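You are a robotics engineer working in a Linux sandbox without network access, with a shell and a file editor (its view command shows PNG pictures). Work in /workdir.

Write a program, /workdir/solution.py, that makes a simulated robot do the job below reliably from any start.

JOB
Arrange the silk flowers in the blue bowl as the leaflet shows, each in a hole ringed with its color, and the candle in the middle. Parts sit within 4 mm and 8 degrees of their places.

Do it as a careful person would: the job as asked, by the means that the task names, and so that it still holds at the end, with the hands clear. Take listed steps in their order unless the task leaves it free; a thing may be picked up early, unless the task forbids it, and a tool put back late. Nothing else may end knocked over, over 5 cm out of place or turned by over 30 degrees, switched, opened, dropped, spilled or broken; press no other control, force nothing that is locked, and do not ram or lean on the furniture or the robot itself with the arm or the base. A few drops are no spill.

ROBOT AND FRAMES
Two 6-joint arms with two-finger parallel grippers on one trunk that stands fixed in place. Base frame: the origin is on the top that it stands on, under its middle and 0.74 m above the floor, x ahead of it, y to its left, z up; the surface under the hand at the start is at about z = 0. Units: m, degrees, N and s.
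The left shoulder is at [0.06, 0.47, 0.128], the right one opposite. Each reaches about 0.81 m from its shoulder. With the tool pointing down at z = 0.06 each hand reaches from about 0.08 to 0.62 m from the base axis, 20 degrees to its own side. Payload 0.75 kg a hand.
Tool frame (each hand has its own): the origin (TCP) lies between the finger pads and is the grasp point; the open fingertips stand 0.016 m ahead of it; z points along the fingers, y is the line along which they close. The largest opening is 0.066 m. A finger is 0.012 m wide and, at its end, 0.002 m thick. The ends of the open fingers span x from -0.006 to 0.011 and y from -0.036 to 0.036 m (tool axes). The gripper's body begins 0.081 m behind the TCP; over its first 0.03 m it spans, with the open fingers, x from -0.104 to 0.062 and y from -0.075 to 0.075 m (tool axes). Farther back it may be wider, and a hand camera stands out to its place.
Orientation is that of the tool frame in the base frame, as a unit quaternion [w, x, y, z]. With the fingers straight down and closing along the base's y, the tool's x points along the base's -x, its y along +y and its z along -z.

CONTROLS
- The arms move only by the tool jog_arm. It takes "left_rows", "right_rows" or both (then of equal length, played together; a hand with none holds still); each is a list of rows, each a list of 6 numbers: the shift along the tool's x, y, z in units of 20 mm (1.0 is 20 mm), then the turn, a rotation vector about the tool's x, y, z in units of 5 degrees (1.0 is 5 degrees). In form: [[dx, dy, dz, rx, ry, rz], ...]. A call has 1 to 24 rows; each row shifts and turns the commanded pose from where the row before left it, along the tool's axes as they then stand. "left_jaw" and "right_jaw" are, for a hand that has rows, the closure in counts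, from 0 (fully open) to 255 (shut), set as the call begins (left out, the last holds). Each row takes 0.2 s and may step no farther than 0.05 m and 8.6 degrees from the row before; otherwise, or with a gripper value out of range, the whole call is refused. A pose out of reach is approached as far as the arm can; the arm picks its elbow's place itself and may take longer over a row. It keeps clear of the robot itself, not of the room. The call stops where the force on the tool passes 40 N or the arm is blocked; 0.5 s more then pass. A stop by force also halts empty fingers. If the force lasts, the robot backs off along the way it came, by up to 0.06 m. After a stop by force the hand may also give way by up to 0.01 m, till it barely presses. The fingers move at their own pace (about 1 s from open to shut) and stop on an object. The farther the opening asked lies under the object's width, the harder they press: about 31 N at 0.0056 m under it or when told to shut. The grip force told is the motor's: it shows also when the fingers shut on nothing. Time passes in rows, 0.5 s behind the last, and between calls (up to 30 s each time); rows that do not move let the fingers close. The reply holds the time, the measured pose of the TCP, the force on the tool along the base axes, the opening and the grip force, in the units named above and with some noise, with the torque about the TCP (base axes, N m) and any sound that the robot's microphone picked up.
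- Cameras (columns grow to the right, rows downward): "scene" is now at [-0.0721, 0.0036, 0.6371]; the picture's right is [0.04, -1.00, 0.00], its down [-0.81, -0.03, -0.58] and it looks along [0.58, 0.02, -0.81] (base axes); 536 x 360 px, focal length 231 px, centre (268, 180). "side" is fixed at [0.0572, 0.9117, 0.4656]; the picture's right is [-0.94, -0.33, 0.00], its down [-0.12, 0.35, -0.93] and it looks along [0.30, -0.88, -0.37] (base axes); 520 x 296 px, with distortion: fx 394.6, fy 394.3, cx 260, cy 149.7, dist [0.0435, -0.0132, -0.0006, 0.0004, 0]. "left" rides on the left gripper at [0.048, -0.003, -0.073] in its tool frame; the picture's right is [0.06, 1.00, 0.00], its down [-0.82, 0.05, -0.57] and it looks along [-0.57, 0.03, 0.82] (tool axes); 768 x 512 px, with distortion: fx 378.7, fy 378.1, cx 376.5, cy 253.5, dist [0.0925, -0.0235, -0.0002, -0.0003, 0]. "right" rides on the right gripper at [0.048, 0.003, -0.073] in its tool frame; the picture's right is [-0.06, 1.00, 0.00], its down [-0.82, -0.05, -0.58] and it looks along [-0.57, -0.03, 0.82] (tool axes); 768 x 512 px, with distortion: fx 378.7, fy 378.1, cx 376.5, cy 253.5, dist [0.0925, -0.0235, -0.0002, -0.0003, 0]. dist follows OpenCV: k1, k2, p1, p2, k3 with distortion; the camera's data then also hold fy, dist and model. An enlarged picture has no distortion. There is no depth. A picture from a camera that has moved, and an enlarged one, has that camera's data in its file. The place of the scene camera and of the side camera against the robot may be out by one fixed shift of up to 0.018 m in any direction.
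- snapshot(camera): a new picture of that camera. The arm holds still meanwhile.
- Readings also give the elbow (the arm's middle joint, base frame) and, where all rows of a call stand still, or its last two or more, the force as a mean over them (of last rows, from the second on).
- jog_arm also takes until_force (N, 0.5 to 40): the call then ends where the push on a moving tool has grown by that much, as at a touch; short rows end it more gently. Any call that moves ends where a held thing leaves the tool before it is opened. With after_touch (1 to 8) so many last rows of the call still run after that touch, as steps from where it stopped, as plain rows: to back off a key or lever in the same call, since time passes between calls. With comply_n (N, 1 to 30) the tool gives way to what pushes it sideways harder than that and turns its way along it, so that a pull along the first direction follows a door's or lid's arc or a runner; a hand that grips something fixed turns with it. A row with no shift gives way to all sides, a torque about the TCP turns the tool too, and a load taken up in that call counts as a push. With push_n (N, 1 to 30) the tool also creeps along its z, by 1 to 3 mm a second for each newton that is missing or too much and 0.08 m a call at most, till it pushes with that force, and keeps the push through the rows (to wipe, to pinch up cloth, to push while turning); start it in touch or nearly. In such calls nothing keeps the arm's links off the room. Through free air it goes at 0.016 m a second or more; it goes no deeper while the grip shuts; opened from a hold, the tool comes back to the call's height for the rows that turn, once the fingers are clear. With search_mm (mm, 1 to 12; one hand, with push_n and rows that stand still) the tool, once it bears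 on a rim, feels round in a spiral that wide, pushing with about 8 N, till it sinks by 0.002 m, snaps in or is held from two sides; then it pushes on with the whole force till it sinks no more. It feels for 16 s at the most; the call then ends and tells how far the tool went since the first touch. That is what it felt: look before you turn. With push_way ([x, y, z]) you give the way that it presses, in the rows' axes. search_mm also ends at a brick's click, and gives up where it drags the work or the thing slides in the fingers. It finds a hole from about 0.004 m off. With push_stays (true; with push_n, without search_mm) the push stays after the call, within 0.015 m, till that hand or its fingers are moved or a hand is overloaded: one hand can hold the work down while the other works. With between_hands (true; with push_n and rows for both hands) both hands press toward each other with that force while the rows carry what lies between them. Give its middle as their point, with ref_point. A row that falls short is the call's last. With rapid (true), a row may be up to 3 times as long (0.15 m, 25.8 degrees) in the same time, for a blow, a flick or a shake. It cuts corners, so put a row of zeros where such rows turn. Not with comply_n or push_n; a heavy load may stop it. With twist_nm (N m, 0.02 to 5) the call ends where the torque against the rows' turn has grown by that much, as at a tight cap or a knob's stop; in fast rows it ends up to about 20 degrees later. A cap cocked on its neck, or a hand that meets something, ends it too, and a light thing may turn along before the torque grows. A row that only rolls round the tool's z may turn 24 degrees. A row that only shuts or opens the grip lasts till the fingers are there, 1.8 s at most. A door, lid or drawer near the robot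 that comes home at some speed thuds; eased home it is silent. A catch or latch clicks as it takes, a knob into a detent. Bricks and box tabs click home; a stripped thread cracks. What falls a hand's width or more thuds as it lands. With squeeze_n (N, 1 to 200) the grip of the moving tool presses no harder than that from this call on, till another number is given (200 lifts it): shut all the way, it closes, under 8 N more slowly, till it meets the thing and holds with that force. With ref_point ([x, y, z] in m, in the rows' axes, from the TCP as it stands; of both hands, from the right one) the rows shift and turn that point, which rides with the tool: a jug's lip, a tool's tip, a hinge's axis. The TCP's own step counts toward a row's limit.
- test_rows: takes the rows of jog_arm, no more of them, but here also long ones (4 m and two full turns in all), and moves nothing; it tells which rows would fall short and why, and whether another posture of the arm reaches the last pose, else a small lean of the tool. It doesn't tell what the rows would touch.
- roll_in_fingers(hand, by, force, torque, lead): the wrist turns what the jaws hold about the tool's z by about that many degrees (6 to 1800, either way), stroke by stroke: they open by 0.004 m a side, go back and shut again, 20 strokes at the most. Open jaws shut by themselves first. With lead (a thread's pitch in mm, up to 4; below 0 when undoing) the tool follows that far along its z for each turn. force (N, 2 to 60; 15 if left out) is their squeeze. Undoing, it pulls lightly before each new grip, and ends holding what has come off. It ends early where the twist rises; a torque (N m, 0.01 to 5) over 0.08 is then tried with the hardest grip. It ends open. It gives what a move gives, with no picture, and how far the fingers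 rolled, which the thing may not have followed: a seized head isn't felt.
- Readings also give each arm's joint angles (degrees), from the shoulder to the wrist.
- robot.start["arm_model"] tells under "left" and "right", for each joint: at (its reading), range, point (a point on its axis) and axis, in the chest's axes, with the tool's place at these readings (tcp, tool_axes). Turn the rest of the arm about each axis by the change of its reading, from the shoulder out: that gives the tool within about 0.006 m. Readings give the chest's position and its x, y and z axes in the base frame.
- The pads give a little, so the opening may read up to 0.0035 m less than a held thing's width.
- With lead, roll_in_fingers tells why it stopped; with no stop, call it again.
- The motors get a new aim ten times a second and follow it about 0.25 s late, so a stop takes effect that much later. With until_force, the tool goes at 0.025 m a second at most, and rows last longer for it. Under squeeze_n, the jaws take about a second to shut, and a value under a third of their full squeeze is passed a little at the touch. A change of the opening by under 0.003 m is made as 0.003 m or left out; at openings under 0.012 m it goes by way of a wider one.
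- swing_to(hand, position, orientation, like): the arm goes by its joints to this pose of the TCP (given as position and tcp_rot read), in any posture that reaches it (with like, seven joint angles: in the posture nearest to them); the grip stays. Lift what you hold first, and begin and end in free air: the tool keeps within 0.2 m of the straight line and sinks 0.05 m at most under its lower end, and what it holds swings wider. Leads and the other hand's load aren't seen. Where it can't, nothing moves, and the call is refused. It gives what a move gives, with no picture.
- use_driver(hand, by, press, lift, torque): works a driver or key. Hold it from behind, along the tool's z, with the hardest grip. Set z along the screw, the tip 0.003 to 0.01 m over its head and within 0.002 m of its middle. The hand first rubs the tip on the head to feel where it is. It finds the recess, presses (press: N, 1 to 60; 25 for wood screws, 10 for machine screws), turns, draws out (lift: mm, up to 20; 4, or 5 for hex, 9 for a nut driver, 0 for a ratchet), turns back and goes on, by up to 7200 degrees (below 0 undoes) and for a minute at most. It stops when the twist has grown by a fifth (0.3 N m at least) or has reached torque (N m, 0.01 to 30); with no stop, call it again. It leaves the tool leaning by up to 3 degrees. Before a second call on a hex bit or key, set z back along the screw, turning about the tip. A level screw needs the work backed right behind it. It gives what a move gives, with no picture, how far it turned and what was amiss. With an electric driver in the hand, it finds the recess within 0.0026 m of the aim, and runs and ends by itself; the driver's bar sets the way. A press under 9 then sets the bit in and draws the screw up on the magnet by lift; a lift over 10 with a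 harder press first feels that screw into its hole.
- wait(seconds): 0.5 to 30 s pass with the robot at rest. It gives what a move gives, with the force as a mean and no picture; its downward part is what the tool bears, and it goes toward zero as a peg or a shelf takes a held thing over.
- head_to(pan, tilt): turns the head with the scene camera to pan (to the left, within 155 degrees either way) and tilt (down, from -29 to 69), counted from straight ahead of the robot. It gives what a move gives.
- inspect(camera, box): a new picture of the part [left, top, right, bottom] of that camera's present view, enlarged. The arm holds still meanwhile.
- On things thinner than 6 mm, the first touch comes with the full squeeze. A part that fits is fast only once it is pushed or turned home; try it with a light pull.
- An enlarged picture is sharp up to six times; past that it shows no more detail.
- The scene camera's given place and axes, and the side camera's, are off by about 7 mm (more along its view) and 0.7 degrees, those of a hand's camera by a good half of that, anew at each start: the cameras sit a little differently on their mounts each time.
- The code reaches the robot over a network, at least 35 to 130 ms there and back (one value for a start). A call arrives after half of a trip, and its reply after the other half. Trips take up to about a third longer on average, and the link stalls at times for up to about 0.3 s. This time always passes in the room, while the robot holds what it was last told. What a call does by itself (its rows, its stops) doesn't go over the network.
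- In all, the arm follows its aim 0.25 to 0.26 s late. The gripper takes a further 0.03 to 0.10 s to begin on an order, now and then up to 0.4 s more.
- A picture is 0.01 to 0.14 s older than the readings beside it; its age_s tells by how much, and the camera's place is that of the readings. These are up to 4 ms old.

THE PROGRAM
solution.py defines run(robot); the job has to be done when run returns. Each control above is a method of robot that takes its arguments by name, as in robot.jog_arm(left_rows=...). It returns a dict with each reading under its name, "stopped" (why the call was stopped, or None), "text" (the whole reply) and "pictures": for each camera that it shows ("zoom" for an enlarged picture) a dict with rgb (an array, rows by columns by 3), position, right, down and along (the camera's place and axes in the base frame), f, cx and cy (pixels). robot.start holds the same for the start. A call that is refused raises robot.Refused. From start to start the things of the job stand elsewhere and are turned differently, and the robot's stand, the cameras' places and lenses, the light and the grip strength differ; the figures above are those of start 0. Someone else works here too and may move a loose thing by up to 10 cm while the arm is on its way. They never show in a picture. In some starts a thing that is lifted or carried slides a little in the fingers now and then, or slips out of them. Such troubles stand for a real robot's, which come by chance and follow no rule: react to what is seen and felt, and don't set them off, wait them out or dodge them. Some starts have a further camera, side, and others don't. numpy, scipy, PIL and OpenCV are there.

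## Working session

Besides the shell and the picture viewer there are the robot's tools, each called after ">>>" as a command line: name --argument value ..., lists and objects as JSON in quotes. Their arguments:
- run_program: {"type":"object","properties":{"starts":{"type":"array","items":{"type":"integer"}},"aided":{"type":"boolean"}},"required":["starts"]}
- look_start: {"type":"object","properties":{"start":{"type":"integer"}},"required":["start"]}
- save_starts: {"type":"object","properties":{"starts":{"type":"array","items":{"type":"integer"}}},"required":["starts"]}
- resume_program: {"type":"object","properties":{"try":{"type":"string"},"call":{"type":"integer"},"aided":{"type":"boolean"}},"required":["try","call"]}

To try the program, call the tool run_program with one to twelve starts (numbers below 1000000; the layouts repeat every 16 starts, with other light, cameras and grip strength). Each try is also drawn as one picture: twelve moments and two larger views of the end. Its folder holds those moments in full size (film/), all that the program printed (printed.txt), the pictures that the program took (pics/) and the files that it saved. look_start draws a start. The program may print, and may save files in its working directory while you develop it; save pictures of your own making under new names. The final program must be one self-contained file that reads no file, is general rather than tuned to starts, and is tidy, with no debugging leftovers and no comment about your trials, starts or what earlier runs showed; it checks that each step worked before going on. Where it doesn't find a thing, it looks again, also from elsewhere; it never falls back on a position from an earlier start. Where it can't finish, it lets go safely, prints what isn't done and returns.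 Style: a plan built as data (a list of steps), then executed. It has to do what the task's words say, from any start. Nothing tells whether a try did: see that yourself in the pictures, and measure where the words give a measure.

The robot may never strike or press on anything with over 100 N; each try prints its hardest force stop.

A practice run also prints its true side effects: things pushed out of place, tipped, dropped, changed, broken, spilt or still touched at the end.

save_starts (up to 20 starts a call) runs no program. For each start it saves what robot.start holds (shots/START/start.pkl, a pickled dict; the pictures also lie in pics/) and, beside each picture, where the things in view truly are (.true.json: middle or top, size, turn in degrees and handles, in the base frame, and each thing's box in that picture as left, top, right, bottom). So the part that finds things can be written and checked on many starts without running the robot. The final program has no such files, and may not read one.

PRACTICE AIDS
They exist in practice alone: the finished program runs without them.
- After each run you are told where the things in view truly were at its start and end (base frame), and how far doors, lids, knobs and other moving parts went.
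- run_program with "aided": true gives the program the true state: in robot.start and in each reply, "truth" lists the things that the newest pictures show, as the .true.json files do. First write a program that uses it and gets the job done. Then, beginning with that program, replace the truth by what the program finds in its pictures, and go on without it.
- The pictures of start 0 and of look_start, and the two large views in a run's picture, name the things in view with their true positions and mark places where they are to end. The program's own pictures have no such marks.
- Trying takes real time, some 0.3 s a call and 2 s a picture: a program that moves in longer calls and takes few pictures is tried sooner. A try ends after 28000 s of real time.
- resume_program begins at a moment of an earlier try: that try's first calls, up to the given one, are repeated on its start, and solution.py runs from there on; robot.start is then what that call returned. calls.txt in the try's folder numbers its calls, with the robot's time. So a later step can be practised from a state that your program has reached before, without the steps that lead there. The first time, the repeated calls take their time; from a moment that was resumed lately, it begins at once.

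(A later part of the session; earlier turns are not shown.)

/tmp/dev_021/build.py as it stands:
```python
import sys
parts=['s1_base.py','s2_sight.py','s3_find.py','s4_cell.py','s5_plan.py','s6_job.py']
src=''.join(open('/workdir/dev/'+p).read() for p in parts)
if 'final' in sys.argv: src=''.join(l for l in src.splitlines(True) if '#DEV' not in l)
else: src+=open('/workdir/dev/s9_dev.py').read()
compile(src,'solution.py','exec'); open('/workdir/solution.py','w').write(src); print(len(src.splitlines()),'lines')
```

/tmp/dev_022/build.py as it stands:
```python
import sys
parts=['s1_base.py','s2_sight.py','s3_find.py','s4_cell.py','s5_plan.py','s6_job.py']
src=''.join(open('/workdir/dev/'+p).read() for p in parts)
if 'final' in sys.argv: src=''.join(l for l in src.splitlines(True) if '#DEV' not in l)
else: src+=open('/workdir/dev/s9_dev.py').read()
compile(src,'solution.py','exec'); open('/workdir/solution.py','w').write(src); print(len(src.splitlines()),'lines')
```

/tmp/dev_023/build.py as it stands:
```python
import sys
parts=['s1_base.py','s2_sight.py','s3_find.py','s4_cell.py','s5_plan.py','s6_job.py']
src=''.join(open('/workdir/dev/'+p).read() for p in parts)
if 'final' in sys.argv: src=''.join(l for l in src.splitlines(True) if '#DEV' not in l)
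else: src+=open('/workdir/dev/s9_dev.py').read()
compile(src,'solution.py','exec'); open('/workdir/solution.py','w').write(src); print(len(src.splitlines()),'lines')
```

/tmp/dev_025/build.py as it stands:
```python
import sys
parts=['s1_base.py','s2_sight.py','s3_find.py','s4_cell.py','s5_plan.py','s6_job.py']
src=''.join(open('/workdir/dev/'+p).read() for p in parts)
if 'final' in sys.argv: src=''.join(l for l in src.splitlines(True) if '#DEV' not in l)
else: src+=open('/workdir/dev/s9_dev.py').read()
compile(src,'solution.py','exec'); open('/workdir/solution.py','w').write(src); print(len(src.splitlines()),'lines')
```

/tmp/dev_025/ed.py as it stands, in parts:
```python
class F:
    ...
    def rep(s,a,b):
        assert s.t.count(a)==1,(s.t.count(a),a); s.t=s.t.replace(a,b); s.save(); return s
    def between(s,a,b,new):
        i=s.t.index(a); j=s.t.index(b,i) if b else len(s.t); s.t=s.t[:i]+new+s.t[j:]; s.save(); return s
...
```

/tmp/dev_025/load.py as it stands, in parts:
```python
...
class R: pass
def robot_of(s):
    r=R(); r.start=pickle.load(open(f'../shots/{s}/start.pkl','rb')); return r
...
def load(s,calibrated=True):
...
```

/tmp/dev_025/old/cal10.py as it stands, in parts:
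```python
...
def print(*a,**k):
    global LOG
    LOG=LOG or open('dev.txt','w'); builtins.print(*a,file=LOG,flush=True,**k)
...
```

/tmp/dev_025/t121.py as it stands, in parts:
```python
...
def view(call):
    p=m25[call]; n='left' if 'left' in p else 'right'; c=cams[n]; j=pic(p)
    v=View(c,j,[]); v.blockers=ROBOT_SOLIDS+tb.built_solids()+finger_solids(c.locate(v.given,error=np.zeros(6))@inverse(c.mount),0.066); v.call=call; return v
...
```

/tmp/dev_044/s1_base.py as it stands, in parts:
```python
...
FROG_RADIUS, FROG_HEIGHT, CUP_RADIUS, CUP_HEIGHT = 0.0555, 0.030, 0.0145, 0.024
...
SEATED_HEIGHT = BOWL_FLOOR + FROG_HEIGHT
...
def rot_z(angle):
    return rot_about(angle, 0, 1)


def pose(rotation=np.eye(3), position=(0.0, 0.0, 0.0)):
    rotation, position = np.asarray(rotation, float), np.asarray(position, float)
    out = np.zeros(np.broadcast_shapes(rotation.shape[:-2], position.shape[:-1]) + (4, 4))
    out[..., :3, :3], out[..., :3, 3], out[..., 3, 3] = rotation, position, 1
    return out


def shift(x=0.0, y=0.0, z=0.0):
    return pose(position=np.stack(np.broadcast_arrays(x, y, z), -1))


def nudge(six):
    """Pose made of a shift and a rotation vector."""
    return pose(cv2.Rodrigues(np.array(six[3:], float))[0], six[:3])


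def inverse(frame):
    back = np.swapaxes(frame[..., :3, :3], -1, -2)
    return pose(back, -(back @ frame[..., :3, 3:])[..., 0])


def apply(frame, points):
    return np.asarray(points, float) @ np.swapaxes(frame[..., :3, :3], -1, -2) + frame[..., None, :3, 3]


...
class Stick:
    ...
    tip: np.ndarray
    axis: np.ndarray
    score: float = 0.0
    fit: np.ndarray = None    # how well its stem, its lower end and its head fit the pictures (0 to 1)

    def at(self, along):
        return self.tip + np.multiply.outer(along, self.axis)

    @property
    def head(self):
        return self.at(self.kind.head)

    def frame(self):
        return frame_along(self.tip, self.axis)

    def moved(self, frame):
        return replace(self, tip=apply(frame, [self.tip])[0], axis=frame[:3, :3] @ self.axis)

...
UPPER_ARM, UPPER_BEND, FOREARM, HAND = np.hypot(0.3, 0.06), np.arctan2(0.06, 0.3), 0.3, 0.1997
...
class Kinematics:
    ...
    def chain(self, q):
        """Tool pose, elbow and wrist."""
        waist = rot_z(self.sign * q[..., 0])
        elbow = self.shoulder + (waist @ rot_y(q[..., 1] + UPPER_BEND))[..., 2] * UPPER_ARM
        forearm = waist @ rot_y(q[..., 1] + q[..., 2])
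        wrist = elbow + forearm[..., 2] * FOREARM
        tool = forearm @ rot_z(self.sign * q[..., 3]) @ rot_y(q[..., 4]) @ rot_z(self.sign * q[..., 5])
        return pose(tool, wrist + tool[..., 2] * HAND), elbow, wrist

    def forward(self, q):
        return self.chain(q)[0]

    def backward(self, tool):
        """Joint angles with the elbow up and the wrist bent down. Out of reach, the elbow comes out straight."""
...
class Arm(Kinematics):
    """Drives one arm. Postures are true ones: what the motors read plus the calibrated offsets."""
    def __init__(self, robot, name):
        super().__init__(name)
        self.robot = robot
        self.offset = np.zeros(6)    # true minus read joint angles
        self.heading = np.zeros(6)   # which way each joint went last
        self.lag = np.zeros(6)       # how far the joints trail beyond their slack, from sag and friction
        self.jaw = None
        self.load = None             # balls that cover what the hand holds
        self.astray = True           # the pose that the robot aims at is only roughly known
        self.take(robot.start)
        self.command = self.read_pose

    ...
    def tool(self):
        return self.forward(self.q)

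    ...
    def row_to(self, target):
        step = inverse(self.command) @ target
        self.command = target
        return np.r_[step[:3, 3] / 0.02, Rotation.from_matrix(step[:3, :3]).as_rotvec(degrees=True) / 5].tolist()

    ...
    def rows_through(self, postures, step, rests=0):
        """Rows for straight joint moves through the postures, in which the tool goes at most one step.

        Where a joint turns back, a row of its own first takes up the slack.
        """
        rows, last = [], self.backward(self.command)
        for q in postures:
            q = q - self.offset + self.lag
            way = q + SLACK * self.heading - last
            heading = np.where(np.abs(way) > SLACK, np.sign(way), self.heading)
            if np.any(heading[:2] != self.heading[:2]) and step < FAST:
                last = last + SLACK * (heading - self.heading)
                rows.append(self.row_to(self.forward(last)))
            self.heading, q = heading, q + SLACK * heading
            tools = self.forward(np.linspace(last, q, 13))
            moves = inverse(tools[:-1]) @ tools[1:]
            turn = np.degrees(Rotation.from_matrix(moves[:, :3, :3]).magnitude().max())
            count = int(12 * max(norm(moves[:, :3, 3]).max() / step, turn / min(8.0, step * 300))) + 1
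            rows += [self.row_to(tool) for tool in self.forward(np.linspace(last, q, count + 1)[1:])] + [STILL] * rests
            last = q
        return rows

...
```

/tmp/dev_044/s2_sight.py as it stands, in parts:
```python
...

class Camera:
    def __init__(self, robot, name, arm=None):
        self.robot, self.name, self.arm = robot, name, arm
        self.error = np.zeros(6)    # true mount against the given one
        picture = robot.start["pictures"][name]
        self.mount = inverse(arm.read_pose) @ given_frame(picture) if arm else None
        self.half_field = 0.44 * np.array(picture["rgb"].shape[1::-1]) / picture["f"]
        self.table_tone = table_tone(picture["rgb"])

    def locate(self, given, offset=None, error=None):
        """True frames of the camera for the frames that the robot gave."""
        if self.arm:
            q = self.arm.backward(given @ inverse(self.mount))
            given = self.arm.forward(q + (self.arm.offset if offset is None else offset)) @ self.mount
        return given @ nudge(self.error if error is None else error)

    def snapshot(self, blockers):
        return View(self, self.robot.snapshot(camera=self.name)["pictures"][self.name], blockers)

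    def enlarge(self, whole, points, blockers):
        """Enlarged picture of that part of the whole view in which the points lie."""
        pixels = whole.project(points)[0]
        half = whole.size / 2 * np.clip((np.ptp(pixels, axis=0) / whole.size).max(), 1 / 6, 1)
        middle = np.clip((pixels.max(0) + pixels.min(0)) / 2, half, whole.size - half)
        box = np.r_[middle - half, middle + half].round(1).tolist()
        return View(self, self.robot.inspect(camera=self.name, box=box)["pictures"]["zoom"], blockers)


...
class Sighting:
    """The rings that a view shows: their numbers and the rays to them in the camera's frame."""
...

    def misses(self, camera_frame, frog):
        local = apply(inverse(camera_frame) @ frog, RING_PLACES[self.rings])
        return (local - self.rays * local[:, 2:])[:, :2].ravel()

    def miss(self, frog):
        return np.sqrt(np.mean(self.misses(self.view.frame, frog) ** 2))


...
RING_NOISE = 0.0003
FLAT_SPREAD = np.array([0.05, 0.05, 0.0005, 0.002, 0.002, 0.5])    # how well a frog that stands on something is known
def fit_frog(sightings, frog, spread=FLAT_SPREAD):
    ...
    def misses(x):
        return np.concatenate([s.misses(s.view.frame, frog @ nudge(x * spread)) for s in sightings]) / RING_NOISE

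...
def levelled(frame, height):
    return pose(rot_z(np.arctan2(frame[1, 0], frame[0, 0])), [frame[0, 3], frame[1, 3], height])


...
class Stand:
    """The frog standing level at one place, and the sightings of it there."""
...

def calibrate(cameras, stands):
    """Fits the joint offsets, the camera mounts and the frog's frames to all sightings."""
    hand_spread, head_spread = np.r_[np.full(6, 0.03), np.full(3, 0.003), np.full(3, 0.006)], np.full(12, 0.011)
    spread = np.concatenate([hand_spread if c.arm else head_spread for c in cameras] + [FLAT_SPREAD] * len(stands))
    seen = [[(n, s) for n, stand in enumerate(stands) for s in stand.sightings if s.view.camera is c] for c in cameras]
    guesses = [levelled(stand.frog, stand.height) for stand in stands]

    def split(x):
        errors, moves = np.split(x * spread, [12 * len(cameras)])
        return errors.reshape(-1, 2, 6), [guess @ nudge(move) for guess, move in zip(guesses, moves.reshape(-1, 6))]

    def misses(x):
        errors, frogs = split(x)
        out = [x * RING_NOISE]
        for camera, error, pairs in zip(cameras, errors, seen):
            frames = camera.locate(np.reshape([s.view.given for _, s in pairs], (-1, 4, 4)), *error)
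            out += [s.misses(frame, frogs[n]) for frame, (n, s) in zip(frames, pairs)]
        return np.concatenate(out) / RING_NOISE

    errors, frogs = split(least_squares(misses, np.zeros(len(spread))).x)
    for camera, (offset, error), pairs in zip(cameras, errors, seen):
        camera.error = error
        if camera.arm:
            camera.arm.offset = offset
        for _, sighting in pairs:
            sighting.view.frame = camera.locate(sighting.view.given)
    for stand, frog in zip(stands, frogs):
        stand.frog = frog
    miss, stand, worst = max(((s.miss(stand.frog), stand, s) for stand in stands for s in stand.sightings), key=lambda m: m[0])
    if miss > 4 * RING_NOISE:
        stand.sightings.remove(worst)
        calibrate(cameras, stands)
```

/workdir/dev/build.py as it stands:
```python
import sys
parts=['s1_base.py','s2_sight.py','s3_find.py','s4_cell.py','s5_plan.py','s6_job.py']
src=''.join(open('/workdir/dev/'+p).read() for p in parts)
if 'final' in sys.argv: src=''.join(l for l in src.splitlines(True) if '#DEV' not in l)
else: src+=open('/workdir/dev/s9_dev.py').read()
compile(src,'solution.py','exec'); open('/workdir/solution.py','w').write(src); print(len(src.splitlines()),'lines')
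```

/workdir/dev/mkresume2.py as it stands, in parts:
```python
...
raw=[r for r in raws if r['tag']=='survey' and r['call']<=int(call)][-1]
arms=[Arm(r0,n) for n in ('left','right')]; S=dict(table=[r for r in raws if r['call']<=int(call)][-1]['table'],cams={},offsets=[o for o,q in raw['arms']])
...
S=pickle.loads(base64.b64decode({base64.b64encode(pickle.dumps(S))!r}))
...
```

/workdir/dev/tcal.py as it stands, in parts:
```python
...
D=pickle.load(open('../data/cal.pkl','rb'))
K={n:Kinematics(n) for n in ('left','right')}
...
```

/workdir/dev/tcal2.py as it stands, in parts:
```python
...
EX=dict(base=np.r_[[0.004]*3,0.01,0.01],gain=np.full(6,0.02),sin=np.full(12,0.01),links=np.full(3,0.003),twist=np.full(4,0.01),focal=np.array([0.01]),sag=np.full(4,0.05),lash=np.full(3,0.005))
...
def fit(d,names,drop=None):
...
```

```bash
cd /workdir/dev; export OMP_NUM_THREADS=1; cat > /tmp/t.py <<'E'
exec(open('/workdir/dev/tcal2.py').read().split("if __name__")[0])
for r in ['031_start128','037_start144','044_start144']:
    d=D[r]; S=[s for s in d['S'] if len(s['rings'])>=4]; S=[s for c in ('left','right','scene') for s in S if s['cam']==c]
    r0=fit(d,[])[0]; r1=fit(d,['base'])[0]; r2=fit(d,['base','sag'])[0]
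    print(r,[f[:3,3]*1000 for f in d['frogs']])
    for s,a,b,c in zip(S,r0,r1,r2):
        q=np.degrees(K[s['cam']].backward(s['given']@inverse(d['mounts'][s['cam']]))) if s['cam']!='scene' else ''
        print('  ',s['cam'],s['stand'],len(s['rings']),s['call'],f'{a:.2f} {b:.2f} {c:.2f}',q)
E
python /tmp/t.py
```

```text
031_start128 [array([251.1, 376.6,  30. ]), array([428.5, 148.3,  73.7])]
   left 0 8 18 0.30 0.21 0.16 [  3.6 -21.5 101.4   3.  110.2 -44.5]
   left 0 9 20 0.26 0.31 0.29 [  27.1  -39.6  136.7   -8.4   69.4 -161.3]
   left 0 8 22 0.36 0.35 0.37 [103.7 -43.4 130.1 -33.  114.6   6.2]
   left 0 7 24 0.73 0.30 0.26 [ 138.9  -28.4  141.7  -39.9  109.3 -104. ]
   left 0 8 28 0.34 0.22 0.26 [ 37.3 -22.6 122.5 -12.8  80.5 163.9]
   left 0 8 30 0.70 0.43 0.42 [-51.8 -37.5 132.4  31.9 103.3  60.6]
   left 1 7 110 0.24 0.23 0.20 [ 11.2 -25.  106.7  23.6  83.2 -29.5]
   left 1 7 112 0.71 0.23 0.17 [ 56.7 -30.3 127.9 -23.8  35.3 161.7]
   left 1 7 115 0.90 0.29 0.11 [  78.3   -5.9  112.2  -56.5   62.1 -146.5]
   left 1 8 117 1.08 0.31 0.31 [ 65.1  36.4  36.5 -39.7 116.3 -71.2]
   left 1 7 119 0.54 0.24 0.26 [ 61.4  38.5  38.7 -26.2 113.1  72.1]
   right 0 5 33 0.38 0.20 0.30 [67.2 19.6 85.9 57.8 29.  73.4]
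   right 0 7 35 0.64 0.64 0.36 [ 60.2  48.9  47.3  55.3  44.4 136.3]
   right 0 7 37 0.50 0.36 0.35 [70.8 53.9 38.  30.4 42.7 76.5]
   right 0 6 39 0.63 0.26 0.37 [ 86.5  51.9  35.7 -18.6  46.3 130.3]
   right 0 6 42 0.55 0.34 0.19 [ 83.2  39.4  46.6 -22.4  55.5 -64.4]
   right 0 7 44 1.39 0.76 0.46 [  79.8   50.5   48.7  -16.2   23.3 -159.3]
   right 1 7 122 0.52 0.33 0.20 [32.3  7.3 87.5 51.5 67.2 34.8]
   right 1 8 124 0.22 0.58 0.21 [ 69.9  28.8  69.4 -25.5  45.5 158. ]
   right 1 7 127 0.82 0.22 0.16 [ 79.   28.7  46.2 -34.5  93.7 -27.8]
   right 1 7 129 0.24 0.20 0.15 [  82.8   41.    46.2  -48.4   74.9 -166.2]
   right 1 7 131 0.93 0.73 0.17 [  69.9   19.9  102.3 -104.1   27.6  -63.6]
   scene 0 8 16 0.15 0.05 0.07 
   scene 1 8 108 0.12 0.04 0.06 
037_start144 [array([252.8, 384.4,  28.3]), array([424.6, 147.8,  74.3])]
   left 0 8 18 0.42 0.23 0.21 [ -8.8 -24.7 104.1  19.  113.2  21.5]
   left 0 8 20 0.49 0.29 0.28 [  -3.8  -20.9  124.7   10.2   84.7 -123.9]
   left 0 8 22 0.36 0.12 0.13 [ 70.    4.  119.1 -31.7  98.4 -22.8]
   left 0 7 24 0.22 0.14 0.14 [110.4 -25.9 116.5 -24.3 115.8  78.5]
   left 0 7 27 0.66 0.22 0.18 [ 138.2  -23.8  138.1  -40.2  108.1 -104.2]
   left 0 8 31 0.23 0.26 0.26 [ 15.8 -23.2 127.5   4.1  76.5 159.9]
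   left 1 8 94 0.19 0.09 0.11 [ 26.4 -15.8  96.1  16.9  83.9  15.3]
   left 1 8 96 0.26 0.20 0.17 [ 31.9 -24.1 128.   24.6  32.1 166.5]
   left 1 7 98 0.66 0.15 0.13 [ 60.1  38.1  53.3 -30.6 102.4 122.1]
   left 1 7 101 0.81 0.16 0.15 [ 73.5  45.2  46.7 -55.1 111.9 -87.6]
   left 1 7 103 0.56 0.20 0.18 [  80.4  -18.7  122.9  -56.5   55.3 -160.2]
   right 0 5 34 0.31 0.22 0.17 [67.2 20.2 85.3 57.9 28.6 73.4]
   right 0 8 36 0.65 0.24 0.37 [ 73.1  46.2  46.   16.5  35.8 156.7]
   right 0 6 38 0.82 0.91 0.59 [70.6 55.3 35.5 30.6 43.8 76.9]
   right 0 5 41 0.39 0.38 0.30 [ 83.2  40.1  45.8 -22.5  55.1 -64. ]
   right 0 7 43 0.37 0.37 0.16 [  87.7   43.1   62.3  -61.7   25.9 -120.8]
   right 0 7 45 1.13 0.78 0.28 [  77.2   52.1   48.   -17.4   24.6 -162.1]
   right 1 6 107 0.24 0.31 0.23 [41.4  2.2 90.  38.4 61.5 37.2]
   right 1 7 109 0.64 0.44 0.29 [ 49.   45.2  37.4  17.6  78.4 -48.8]
   right 1 8 111 0.52 0.20 0.11 [  84.3   33.4   36.   -40.6   87.3 -157.5]
   right 1 7 113 1.02 0.45 0.16 [  67.4   24.3   97.2 -102.1   25.8  -51.4]
   right 1 8 116 0.25 0.15 0.12 [ 72.1  31.9  40.  -20.3  79.  162. ]
   scene 0 8 16 0.18 0.05 0.07 
   scene 1 8 92 0.13 0.05 0.05 
044_start144 [array([251.1, 380.3,  28.1]), array([426.7, 147.8,  72.7])]
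   left 0 8 18 0.34 0.18 0.18 [ -8.9 -24.9 104.3  19.1 113.1  21.5]
   left 0 8 20 0.35 0.13 0.12 [  -3.8  -21.   124.9   10.3   84.6 -123.6]
   left 0 8 22 0.21 0.15 0.15 [ 69.9   4.1 118.9 -31.7  98.4 -22.9]
   left 0 7 24 0.25 0.18 0.14 [110.5 -25.8 116.5 -24.3 115.6  78.8]
   left 0 7 27 0.54 0.26 0.17 [ 138.1  -23.5  138.1  -40.1  108.2 -104.2]
   left 0 8 31 0.14 0.18 0.15 [ 15.9 -23.3 127.6   4.   76.5 159.9]
   left 1 7 92 0.49 0.16 0.14 [ 14.9 -26.6 104.2  18.1  84.2 -38. ]
   left 1 7 95 0.54 0.22 0.12 [ 10.    0.5 128.4  76.5  55.9  98. ]
   left 1 8 97 0.32 0.11 0.09 [ 70.6   0.2  85.4 -31.5  78.2 165.4]
   left 1 7 100 0.95 0.29 0.25 [ 80.8  38.9  47.8 -58.6 114.5 -79.3]
   left 1 8 102 0.42 0.11 0.10 [  58.8  -25.1  131.3  -44.6   31.2 -138.3]
   right 0 7 36 0.81 0.48 0.33 [ 60.3  49.9  46.4  55.6  44.  136.4]
   right 0 5 38 0.37 0.30 0.21 [70.8 55.4 35.4 30.1 43.8 77.5]
   right 0 6 40 0.44 0.37 0.27 [ 86.4  53.   34.  -17.8  47.1 129.5]
   right 0 5 43 0.53 0.33 0.15 [ 83.4  40.3  45.5 -23.   55.3 -63.6]
   right 0 7 45 0.76 0.51 0.43 [  80.    51.6   47.2  -16.5   23.6 -159.1]
   right 1 5 106 0.72 0.49 0.32 [37.7  2.1 95.4 50.4 55.5 48. ]
   right 1 6 108 1.13 0.55 0.36 [ 49.1   2.4 103.3  39.3  22.9 158.6]
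   right 1 7 111 0.91 0.57 0.30 [ 84.2   8.5  96.7 -61.   55.3 -43.6]
   right 1 8 113 0.30 0.14 0.13 [  80.2   42.1   33.1  -41.7   82.6 -165. ]
   right 1 7 116 0.23 0.23 0.18 [ 76.6  50.3  35.1 -40.2  76.4 152.5]
   scene 0 8 16 0.17 0.09 0.11 
   scene 1 8 90 0.15 0.09 0.12 
```

```bash
cd /workdir/dev; grep -n "offset\|\.shoulder\|\.error\b" s*.py load.py mkresume2.py | grep -v "offset = points\|offset @\|offset, offset\|offset = tips\|offset \* axes\|offset - axes"; cat mkresume2.py
```

```text
s1_base.py:379:        self.shoulder = np.array([0.06, -0.47 * self.sign, 0.128])
s1_base.py:384:        elbow = self.shoulder + (waist @ rot_y(q[..., 1] + UPPER_BEND))[..., 2] * UPPER_ARM
s1_base.py:395:        wrist = tool[..., :3, 3] - tool[..., :3, 2] * HAND - self.shoulder
s1_base.py:409:        links = [elbow + (wrist - elbow) * t for t in np.linspace(0, 1, 7)] + [(elbow * 3 + self.shoulder) / 4]
s1_base.py:415:        return [Cylinder(self.shoulder, elbow, 0.06), Cylinder(elbow, wrist, 0.045), *hand_solids(tool, opening)]
s1_base.py:428:        upper_arm = segment_distance(middles[..., :len(hand), :], self.shoulder, elbow) - hand[:, 3] - 0.045
s1_base.py:492:    """Drives one arm. Postures are true ones: what the motors read plus the calibrated offsets."""
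s1_base.py:497:        self.offset = np.zeros(6)    # true minus read joint angles
s1_base.py:515:        return self.backward(self.read_pose) + self.offset
s1_base.py:556:            q = q - self.offset + self.lag
s2_sight.py:43:        self.error = np.zeros(6)    # true mount against the given one
s2_sight.py:49:    def locate(self, given, offset=None, error=None):
s2_sight.py:53:            given = self.arm.forward(q + (self.arm.offset if offset is None else offset)) @ self.mount
s2_sight.py:54:        return given @ nudge(self.error if error is None else error)
s2_sight.py:232:    """Fits the joint offsets, the camera mounts and the frog's frames to all sightings."""
s2_sight.py:251:    for camera, (offset, error), pairs in zip(cameras, errors, seen):
s2_sight.py:252:        camera.error = error
s2_sight.py:254:            camera.arm.offset = offset
s4_cell.py:26:        return min(self.arms, key=lambda arm: norm(arm.shoulder - self.table.frog[:3, 3]))
s4_cell.py:209:        log('  calibrated', [(s.view.camera.name[0], len(s.rings), round(s.miss(stand.frog) * 1000, 2)) for s in stand.sightings], table.frog[:3, 3], np.degrees([a.offset for a in self.arms]).round(1).tolist())  #DEV
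s9_dev.py:55:    with open('dumps.pkl', 'ab') as f: pickle.dump(dict(tag=tag, call=STATE['calls'], views=plain(views), table=plain(job.table), extra=plain(extra), truth=STATE['truth'], arms=[(a.offset, a.q) for a in job.arms]), f)
load.py:26:        for a,o in zip(arms,D['offset']): a.offset=o
load.py:27:        for n,c in cams.items(): c.error=D['error'][n]
load.py:32:        for a,q,o in zip(arms,x['q'],x['opening']): v.blockers+=finger_solids(a.forward(q+a.offset),o) if a.name==x['cam'] else a.solids(q+a.offset,o)
mkresume2.py:11:arms=[Arm(r0,n) for n in ('left','right')]; S=dict(table=[r for r in raws if r['call']<=int(call)][-1]['table'],cams={},offsets=[o for o,q in raw['arms']])
mkresume2.py:12:for a,o in zip(arms,S['offsets']): a.offset=o
mkresume2.py:33:    for a,o in zip(job.arms,S['offsets']): a.offset=o
# usage: mkresume2.py START DUMPRUN TABLECALL SNIPPETFILE  -> solution.py for resume_program
exec(open('/workdir/dev/load.py').read())
import base64,subprocess
start,run,call,snippet=sys.argv[1:5]
r0=robot_of(start)
f=open(f'../runs/{run}/dumps.pkl','rb'); raws=[]
while True:
    try: raws.append(pickle.load(f))
    except EOFError: break
raw=[r for r in raws if r['tag']=='survey' and r['call']<=int(call)][-1]
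arms=[Arm(r0,n) for n in ('left','right')]; S=dict(table=[r for r in raws if r['call']<=int(call)][-1]['table'],cams={},offsets=[o for o,q in raw['arms']])
for a,o in zip(arms,S['offsets']): a.offset=o
for c in [Camera(r0,a.name,a) for a in arms]+[Camera(r0,'scene')]:
    v=[v for v in raw['views'] if v[1]==c.name][0]
    e=inverse(c.locate(v[4]))@v[3]
    S['cams'][c.name]=dict(mount=c.mount,half_field=c.half_field,table_tone=c.table_tone,error=np.r_[e[:3,3],Rotation.from_matrix(e[:3,:3]).as_rotvec()])
subprocess.run(['python','build.py'])
open('../solution.py','a').write(f'''
import base64
S=pickle.loads(base64.b64decode({base64.b64encode(pickle.dumps(S))!r}))
def real(x):
    if isinstance(x,list): return [real(v) for v in x]
    if isinstance(x,tuple) and x and isinstance(x[0],str):
        if x[0]=='#kind': return KINDS[x[1]]
        if x[0]=='#hole': return HOLES[x[1]]
        o=object.__new__(globals()[x[1]]); o.__dict__.update({{k:real(v) for k,v in x[2].items()}}); return o
    return x
def cam_init(self,robot,name,arm=None): self.robot,self.name,self.arm=robot,name,arm; self.__dict__.update(S['cams'][name])
Camera.__init__=cam_init
def run(robot):
    job=Job(robot); watch(job)
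    job.table=table=real(S['table']); table.tried=set(table.tried)
    for a,o in zip(job.arms,S['offsets']): a.offset=o
    job.stands=[None]
    job.overview=job.head.snapshot(job.robot_blockers(job.head))
'''+''.join('    '+l for l in open(snippet)))
```

```bash
cd /workdir/dev; export OMP_NUM_THREADS=1; cat > /tmp/t.py <<'E'
exec(open('/workdir/dev/tcal2.py').read().split("if __name__")[0])
EX.update(sag=np.array([0.02,0.04,0.15,0.15]))
A=[]
for r in D:
    res,ev,p,n=fit(D[r],['base','sag']); A+= [p[17:n],p[n+17:2*n]]
    print(r,int(r[-3:])%16,round(ev),res.max().round(2),p[17:n]*100,p[n+17:2*n]*100,'base',p[12:15]*1000,p[n+12:n+15]*1000)
A=np.array(A)*100; print(A.mean(0),np.median(A,0),A.std(0))
E
python /tmp/t.py
```

```text
031_start125 13 457 0.24 [-0.2 -0.5  1.2  0.7] [-0.2 -0.3 -1.3 -1. ] base [ 1.2  1.4 -0.4] [ 0.5 -0.8  1.8]
031_start126 14 462 0.26 [ 0.2 -0.1  0.8 -0.3] [ 0.  -1.  -1.4 -0. ] base [-1.9  0.3 -0.2] [2.1 0.9 1.7]
031_start127 15 421 0.2 [ 0.1  0.2 -0.5  0.7] [-0.6 -1.5 -0.6  3.7] base [1.4 0.4 0.2] [-0.  -1.3  3.6]
031_start128 0 690 0.46 [ 0.3  2.1  3.1 -1.6] [-0.2  4.4 -2.2 -8.7] base [ 2.8  4.6 -0.8] [-2.6 -3.4  4.1]
031_start129 1 434 0.21 [ 0.1  1.1  2.1 -0.1] [ 0.3 -0.6  3.4  1.4] base [-1.4 -0.3 -1.3] [0.8 2.2 1. ]
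031_start130 2 418 0.16 [ 0.1  0.7 -1.5 -3.2] [-0.1 -0.2  2.7 -0.2] base [-0.  -0.1 -1.3] [1.2 0.1 2.4]
031_start132 4 437 0.16 [ 0.3  1.2  0.  -1. ] [ 0.  -0.6 -0.3 -0.3] base [-0.2 -1.2  1.2] [2.4 1.1 1.5]
031_start133 5 456 0.2 [-0.  -0.5  2.1  2.8] [-0.2 -1.4 -3.8 -1.3] base [-2.6  1.5  0.8] [ 1.5 -0.3  0.9]
031_start134 6 439 0.2 [ 0.6 -0.4 -0.8 -1.1] [-0.1 -1.4  1.4  1.6] base [-1.7 -2.5 -1.6] [0.5 2.7 2.4]
031_start135 7 444 0.17 [-0.7 -0.9  0.5  1.4] [-0.3  2.   0.5  2.8] base [ 1.3 -3.   0.6] [-2.5  2.6  1.6]
037_start131 3 454 0.17 [-0.1  0.6  3.5  4.9] [-0.3  0.9  0.5  0.4] base [1.3 1.7 0.4] [ 0.9 -0.9  2.1]
037_start136 8 431 0.18 [-0.5 -2.7 -0.2  0.8] [-0.2  0.6 -3.7 -1.3] base [-1.3 -1.4 -1.5] [ 0.2 -0.   0.4]
037_start137 9 422 0.15 [ 0.2 -0.5  0.  -0.2] [-0.3  0.  -0.3  0.1] base [-2.3 -2.2 -0.1] [1.  0.9 1.9]
037_start138 10 428 0.18 [ 0.1 -0.3 -2.4 -2.7] [ 0.   1.8 -4.1 -4.8] base [ 0.5 -0.9 -1.7] [-0.6 -0.4  1.5]
037_start139 11 423 0.17 [-0.1 -0.6  0.8  0.4] [-0.  -1.2  0.5 -0.6] base [-1.8 -1.8 -0.5] [1.2 1.  1.9]
037_start140 12 440 0.18 [ 0.3  1.4 -1.7 -3. ] [-0.1 -0.7 -0.5  1.7] base [ 1.2  0.2 -1.5] [-1.8 -1.7  2.3]
037_start141 13 452 0.19 [-0.2 -0.6  1.5  0.2] [ 0.6  5.3 -0.6 -3.8] base [ 1.2  2.1 -0.9] [ 0.2 -1.   0.5]
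037_start142 14 449 0.17 [-0.  -1.1  0.3  1. ] [-0.  -1.1 -0.9  0.3] base [-2.7 -0.  -0.5] [2.  0.3 1.7]
037_start143 15 419 0.17 [0.5 0.4 5.1 3. ] [ 0.2 -0.5 -1.3  0.2] base [-2.7 -0.3  0.9] [ 0.9 -0.1  2.1]
037_start144 0 605 0.59 [ 0.1 -0.4  2.2  1.3] [-0.   4.6  1.4 -8.7] base [2.5 2.8 0.5] [-3.5 -3.4  5.5]
037_start145 1 456 0.25 [ 0.1 -0.3  1.8 -1.1] [-0.4  0.9 -1.2 -0.5] base [-2.2 -0.1 -1.4] [2.7 0.6 2.7]
037_start146 2 461 0.21 [ 0.1 -1.3  0.9 -0.4] [-0.  -0.4 -3.3 -3.1] base [ 0.1 -1.4  0.4] [-0.1  0.8  1. ]
044_start144 0 574 0.44 [ 0.5  0.2 -0.2 -1.2] [ 1.6 -3.6  9.7  2.2] base [1.9 1.4 0.4] [-2.5 -2.3  3.2]
044_start147 3 427 0.15 [-0.3 -0.1 -2.5 -1.1] [ 0.1 -1.6 -0.7  1.4] base [-1.2  1.4 -0.9] [-0.6  0.3  1.3]
044_start148 4 413 0.14 [ 0.1  0.1 -0.2  0.4] [-0.2 -2.2 -2.7 -0.5] base [-0.7 -0.3  1.2] [0.8 1.2 1.8]
044_start150 6 464 0.22 [0.5 2.4 3.8 1.4] [ 0.   0.8 -1.5 -3.3] base [ 0.9 -3.6 -0.3] [-0.9  1.9  0.1]
044_start152 8 412 0.14 [-0.   1.1  1.9  0. ] [-0.4 -0.7  0.9  0.7] base [-0.5  0.   0.6] [-0.3  1.1  2.4]
044_start153 9 449 0.24 [-0.  -0.3 -1.8 -2.5] [0.  0.9 2.8 2.6] base [-0.3 -1.8 -1.3] [0.7 1.7 3. ]
044_start154 10 427 0.14 [ 0.4  1.2 10.2  8.6] [-0.2 -0.9 -4.2 -0.7] base [0.7 0.8 2.1] [-1.6 -1.   1.4]
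[ 0.   0.1  0.3 -0.2] [-0.  -0.3 -0.1 -0.1] [0.3 1.6 2.7 2.7]
```

```bash
cd /workdir/dev; cat > /tmp/e.py <<'E'
from ed import F
f=F('s1_base.py')
f.rep('''        self.shoulder = np.array([0.06, -0.47 * self.sign, 0.128])

''','''        self.base = shift(0.06, -0.47 * self.sign, 0.128)    # frame at the shoulder

    @property
    def shoulder(self):
        return self.base[:3, 3]

''')
f.rep('''        waist = rot_z(self.sign * q[..., 0])
''','''        waist = self.base[:3, :3] @ rot_z(self.sign * q[..., 0])
''')
f.rep('''        wrist = tool[..., :3, 3] - tool[..., :3, 2] * HAND - self.shoulder
''','''        tool = inverse(self.base) @ tool
        wrist = tool[..., :3, 3] - tool[..., :3, 2] * HAND
''')
f.rep('''    """Drives one arm. Postures are true ones: what the motors read plus the calibrated offsets."""
''','''    """Drives one arm. Its base and its postures are the calibrated ones; readings and commands go by the nominal arm."""
''')
f.rep('''        self.robot = robot
        self.offset''','''        self.robot, self.nominal = robot, Kinematics(name)
        self.offset''')
f.rep('''        return self.backward(self.read_pose) + self.offset
''','''        return self.true_posture(self.read_pose)
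''')
f.rep('''    @property
    def q(self):''','''    def true_posture(self, read_pose):
        return self.nominal.backward(read_pose) + self.offset

    @property
    def q(self):''')
f.rep('''        rows, last = [], self.backward(self.command)
''','''        rows, last, forward = [], self.nominal.backward(self.command), self.nominal.forward
''')
f.rep('''rows.append(self.row_to(self.forward(last)))''','''rows.append(self.row_to(forward(last)))''')
f.rep('''tools = self.forward(np.linspace(last, q, 13))''','''tools = forward(np.linspace(last, q, 13))''')
f.rep('''for tool in self.forward(np.linspace(last, q, count + 1)[1:])]''','''for tool in forward(np.linspace(last, q, count + 1)[1:])]''')

f=F('s2_sight.py')
f.rep('''

class Camera:
''','''
# How far out things may be: the head camera's mount (shift and turn); a hand camera's mount, its arm's base and its joints.
HEAD_SPREAD = np.full(6, 0.011)
HAND_SPREAD = np.repeat([0.003, 0.006, 0.004, 0.01, 0.03, 0.03], 3)


class Camera:
''')
f.between('''    def locate(self''','''    def snapshot(''','''    def correct(self, errors):
        """Takes on the errors that the calibration assumes, in the order of their spreads."""
        self.error = nudge(errors[:6])
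        if self.arm:
            self.arm.base, self.arm.offset = self.arm.nominal.base @ nudge(errors[6:12]), errors[12:]

    def locate(self, given):
        """True frames of the camera for the frames that the robot gave."""
        if self.arm:
            given = self.arm.forward(self.arm.true_posture(given @ inverse(self.mount))) @ self.mount
        return given @ self.error

''')
f.rep("self.error = np.zeros(6)    # true","self.error = pose()    # true")
f.between('''def calibrate(cameras''',None,'''def calibrate(cameras, stands):
    """Fits the arms, the camera mounts and the frog's frames to all sightings, leaving out any that disagrees."""
    spreads = [HAND_SPREAD if camera.arm else HEAD_SPREAD for camera in cameras] + [FLAT_SPREAD] * len(stands)
    spread, cuts = np.concatenate(spreads), np.cumsum([len(part) for part in spreads])[:-1]
    seen = [[(stand, s) for stand in stands for s in stand.sightings if s.view.camera is camera] for camera in cameras]
    guesses = [levelled(stand.frog, stand.height) for stand in stands]

    def assume(x):
        """Sets everything up with these errors, and tells by how much the sightings then miss the rings."""
        errors, misses = np.split(x * spread, cuts), []
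        for stand, guess, error in zip(stands, guesses, errors[len(cameras):]):
            stand.frog = guess @ nudge(error)
        for camera, error, pairs in zip(cameras, errors, seen):
            camera.correct(error)
            for frame, (stand, sighting) in zip(camera.locate(np.reshape([s.view.given for _, s in pairs], (-1, 4, 4))), pairs):
                sighting.view.frame = frame
                misses.append(sighting.misses(stand.frog))
        return np.concatenate(misses)

    assume(least_squares(lambda x: np.r_[x, assume(x) / RING_NOISE], np.zeros(len(spread))).x)
    miss, stand, worst = max(((s.miss(stand.frog), stand, s) for stand in stands for s in stand.sightings), key=lambda m: m[0])
    if miss > 5 * RING_NOISE:
        stand.sightings.remove(worst)
        calibrate(cameras, stands)
''')
f.rep('''    def misses(self, camera_frame, frog):
        local = apply(inverse(camera_frame) @ frog''','''    def misses(self, frog):
        local = apply(inverse(self.view.frame) @ frog''')
f.rep("self.misses(self.view.frame, frog)","self.misses(frog)")
f.rep("s.misses(s.view.frame, frog @ nudge(x * spread))","s.misses(frog @ nudge(x * spread))")
f=F('s4_cell.py')
f.rep("np.degrees([a.offset for a in self.arms]).round(1).tolist())  #DEV","np.degrees([a.offset for a in self.arms]).round(1).tolist(), [((a.shoulder - a.nominal.shoulder) * 1000).round(1).tolist() for a in self.arms])  #DEV")
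f=F('s9_dev.py')
f.rep("arms=[(a.offset, a.q) for a in job.arms])","arms=[(a.offset, a.q) for a in job.arms], bases=[a.base for a in job.arms])")
f=F('mkresume2.py')
f.rep("offsets=[o for o,q in raw['arms']])","offsets=[o for o,q in raw['arms']],bases=raw.get('bases',[a.base for a in arms]))")
f.rep("for a,o in zip(arms,S['offsets']): a.offset=o","for a,o,b in zip(arms,S['offsets'],S['bases']): a.offset,a.base=o,b")
f.rep("for a,o in zip(job.arms,S['offsets']): a.offset=o","for a,o,b in zip(job.arms,S['offsets'],S['bases']): a.offset,a.base=o,b")
f.rep("error=np.r_[e[:3,3],Rotation.from_matrix(e[:3,:3]).as_rotvec()])","error=e)")
F('load.py').rep("c.error=D['error'][n]","c.error=nudge(D['error'][n])")
E
PYTHONPATH=. python /tmp/e.py && python build.py final && python lint.py; sed -n 20,72p s2_sight.py
cat > /tmp/t.py <<'E'
exec(open('/workdir/dev/load.py').read())
D=pickle.load(open('../data/cal.pkl','rb'))
for r in ['031_start128','037_start144','044_start144','044_start150','037_start141']:
    d=D[r]; r0=robot_of(r.split('start')[1]); arms=[Arm(r0,n) for n in ('left','right')]; cams={a.name:Camera(r0,a.name,a) for a in arms}; cams['scene']=Camera(r0,'scene')
    stands=[]; t=time.time()
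    for n,h in enumerate((FROG_HEIGHT,SEATED_HEIGHT)):
        st=Stand(h,d['frogs'][n],[])
        for s in d['S']:
            if s['stand']==n and len(s['rings'])>=4:
                v=R(); v.camera=cams[s['cam']]; v.given=s['given']; v.frame=v.camera.locate(v.given)
                st.sightings.append(Sighting(v,s['rings'],s['rays'])); calibrate(list(cams.values()),stands+[st])
                if n==0: print('      ',s['cam'],st.frog[:3,3]*1000) if r=='044_start144' else 0
        stands.append(st)
    print(r,round(time.time()-t,1),'s',[len(s.sightings) for s in stands],[s.frog[:3,3]*1000 for s in stands],max(x.miss(s.frog) for s in stands for x in s.sightings)*1000,[(a.shoulder-a.nominal.shoulder)*1000 for a in arms])
    q=np.radians([30,10,80,20,70,40]); print(np.abs(arms[1].backward(arms[1].forward(q))-q).max())
E
OMP_NUM_THREADS=1 python /tmp/t.py
```

```text
2164 lines
undefined {}
unused ['_', 'run']
odd attrs set()
long []
def ramp(values, none, full):
    return np.clip((values - none) / (full - none), 0, 1)


# Each colour is the least of its conditions on the tones, which are counted from those of the table's wood.
COLOURS = {
    "green": lambda a, b, light: (ramp(a, -0.22, -0.48), ramp(b - a, 0.2, 0.5)),
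    "red": lambda a, b, light: (ramp(a - b, 0.45, 0.8),),
    "yellow": lambda a, b, light: (ramp(b, 0.28, 0.42), ramp(a, -0.42, -0.3), ramp(light, -0.9, -0.5)),
    "white": lambda a, b, light: (ramp(a + b + 0.2 * np.clip(light, -1, 0), -0.3, -0.5), ramp(a + b, -1.06, -0.86),
                                  ramp(abs(b - a), 0.22, 0.12), ramp(light, -1.6, -1.1)),
    "paper": lambda a, b, light: (ramp(abs(a + b + 0.68), 0.38, 0.18), ramp(abs(b - a), 0.2, 0.1), ramp(light, -0.9, -0.5)),
    "ivory": lambda a, b, light: (ramp(abs(a + 0.3), 0.18, 0.1), ramp(b, 0.15, 0.05), ramp(b, -0.33, -0.27), ramp(light, 0, 0.3)),
    "pine": lambda a, b, light: (ramp(b - a + light / 4, 0.07, 0.14), ramp(a, -0.28, -0.22), ramp(abs(b - 0.04), 0.2, 0.14)),
    "blue": lambda a, b, light: (ramp(a + b, -0.85, -1.05),),
    "light": lambda a, b, light: (light,),
}
KEPT_MAPS = 4    # to save memory, a view keeps only the colour maps that it used last

# How far out things may be: the head camera's mount (shift and turn); a hand camera's mount, its arm's base and its joints.
HEAD_SPREAD = np.full(6, 0.011)
HAND_SPREAD = np.repeat([0.003, 0.006, 0.004, 0.01, 0.03, 0.03], 3)


class Camera:
    def __init__(self, robot, name, arm=None):
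        self.robot, self.name, self.arm = robot, name, arm
        self.error = pose()    # true mount against the given one
        picture = robot.start["pictures"][name]
        self.mount = inverse(arm.read_pose) @ given_frame(picture) if arm else None
        self.half_field = 0.44 * np.array(picture["rgb"].shape[1::-1]) / picture["f"]
        self.table_tone = table_tone(picture["rgb"])

    def correct(self, errors):
        """Takes on the errors that the calibration assumes, in the order of their spreads."""
        self.error = nudge(errors[:6])
        if self.arm:
            self.arm.base, self.arm.offset = self.arm.nominal.base @ nudge(errors[6:12]), errors[12:]

    def locate(self, given):
        """True frames of the camera for the frames that the robot gave."""
        if self.arm:
            given = self.arm.forward(self.arm.true_posture(given @ inverse(self.mount))) @ self.mount
        return given @ self.error

    def snapshot(self, blockers):
        return View(self, self.robot.snapshot(camera=self.name)["pictures"][self.name], blockers)

    def enlarge(self, whole, points, blockers):
        """Enlarged picture of that part of the whole view in which the points lie."""
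        pixels = whole.project(points)[0]
        half = whole.size / 2 * np.clip((np.ptp(pixels, axis=0) / whole.size).max(), 1 / 6, 1)
        middle = np.clip((pixels.max(0) + pixels.min(0)) / 2, half, whole.size - half)
031_start128 5.0 s [13, 11] [array([257.5, 383. ,  30.3]), array([427.6, 147.2,  76.6])] 0.7643007775637393 [array([ 2.6,  4.2, -0.6]), array([-2.5, -2.7,  2.9])]
1.6653345369377348e-16
037_start144 5.1 s [13, 11] [array([256.6, 383.7,  30.1]), array([426.2, 147.1,  76.8])] 0.914742515398994 [array([2.4, 3.3, 0.5]), array([-3.3, -3.8,  5.3])]
1.1102230246251565e-16
       scene [253.9 375.1  30. ]
       left [251.2 379.4  30. ]
       left [252.5 375.   30. ]
       left [251.9 376.   30. ]
       left [251.5 376.   30. ]
       left [252.2 377.   30. ]
       left [252.6 377.9  30. ]
       right [256.1 382.4  30. ]
       right [256.3 384.   30. ]
       right [255.8 383.9  30. ]
       right [255.8 383.7  30. ]
       right [255.2 383.   30. ]
044_start144 4.5 s [12, 11] [array([256.5, 382.1,  30.4]), array([426.7, 145.3,  76.5])] 0.5725574834925663 [array([2. , 1.3, 1.1]), array([-2.8, -1.9,  4. ])]
1.1102230246251565e-16
044_start150 4.2 s [13, 10] [array([249.4, 269.2,  29.8]), array([248.4,  48.4,  77.2])] 0.275936009030881 [array([ 1. , -3.6, -1.5]), array([-1. ,  1.9,  0.4])]
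1.1102230246251565e-16
037_start141 4.6 s [13, 11] [array([237.8, 249.8,  30. ]), array([359. ,  76.3,  77. ])] 0.35200288937501406 [array([ 1.1,  2.3, -1.1]), array([ 0.4, -1.1,  0.7])]
3.3306690738754696e-16
```

```bash
cd /workdir/dev; python build.py
```

```text
2264 lines
```

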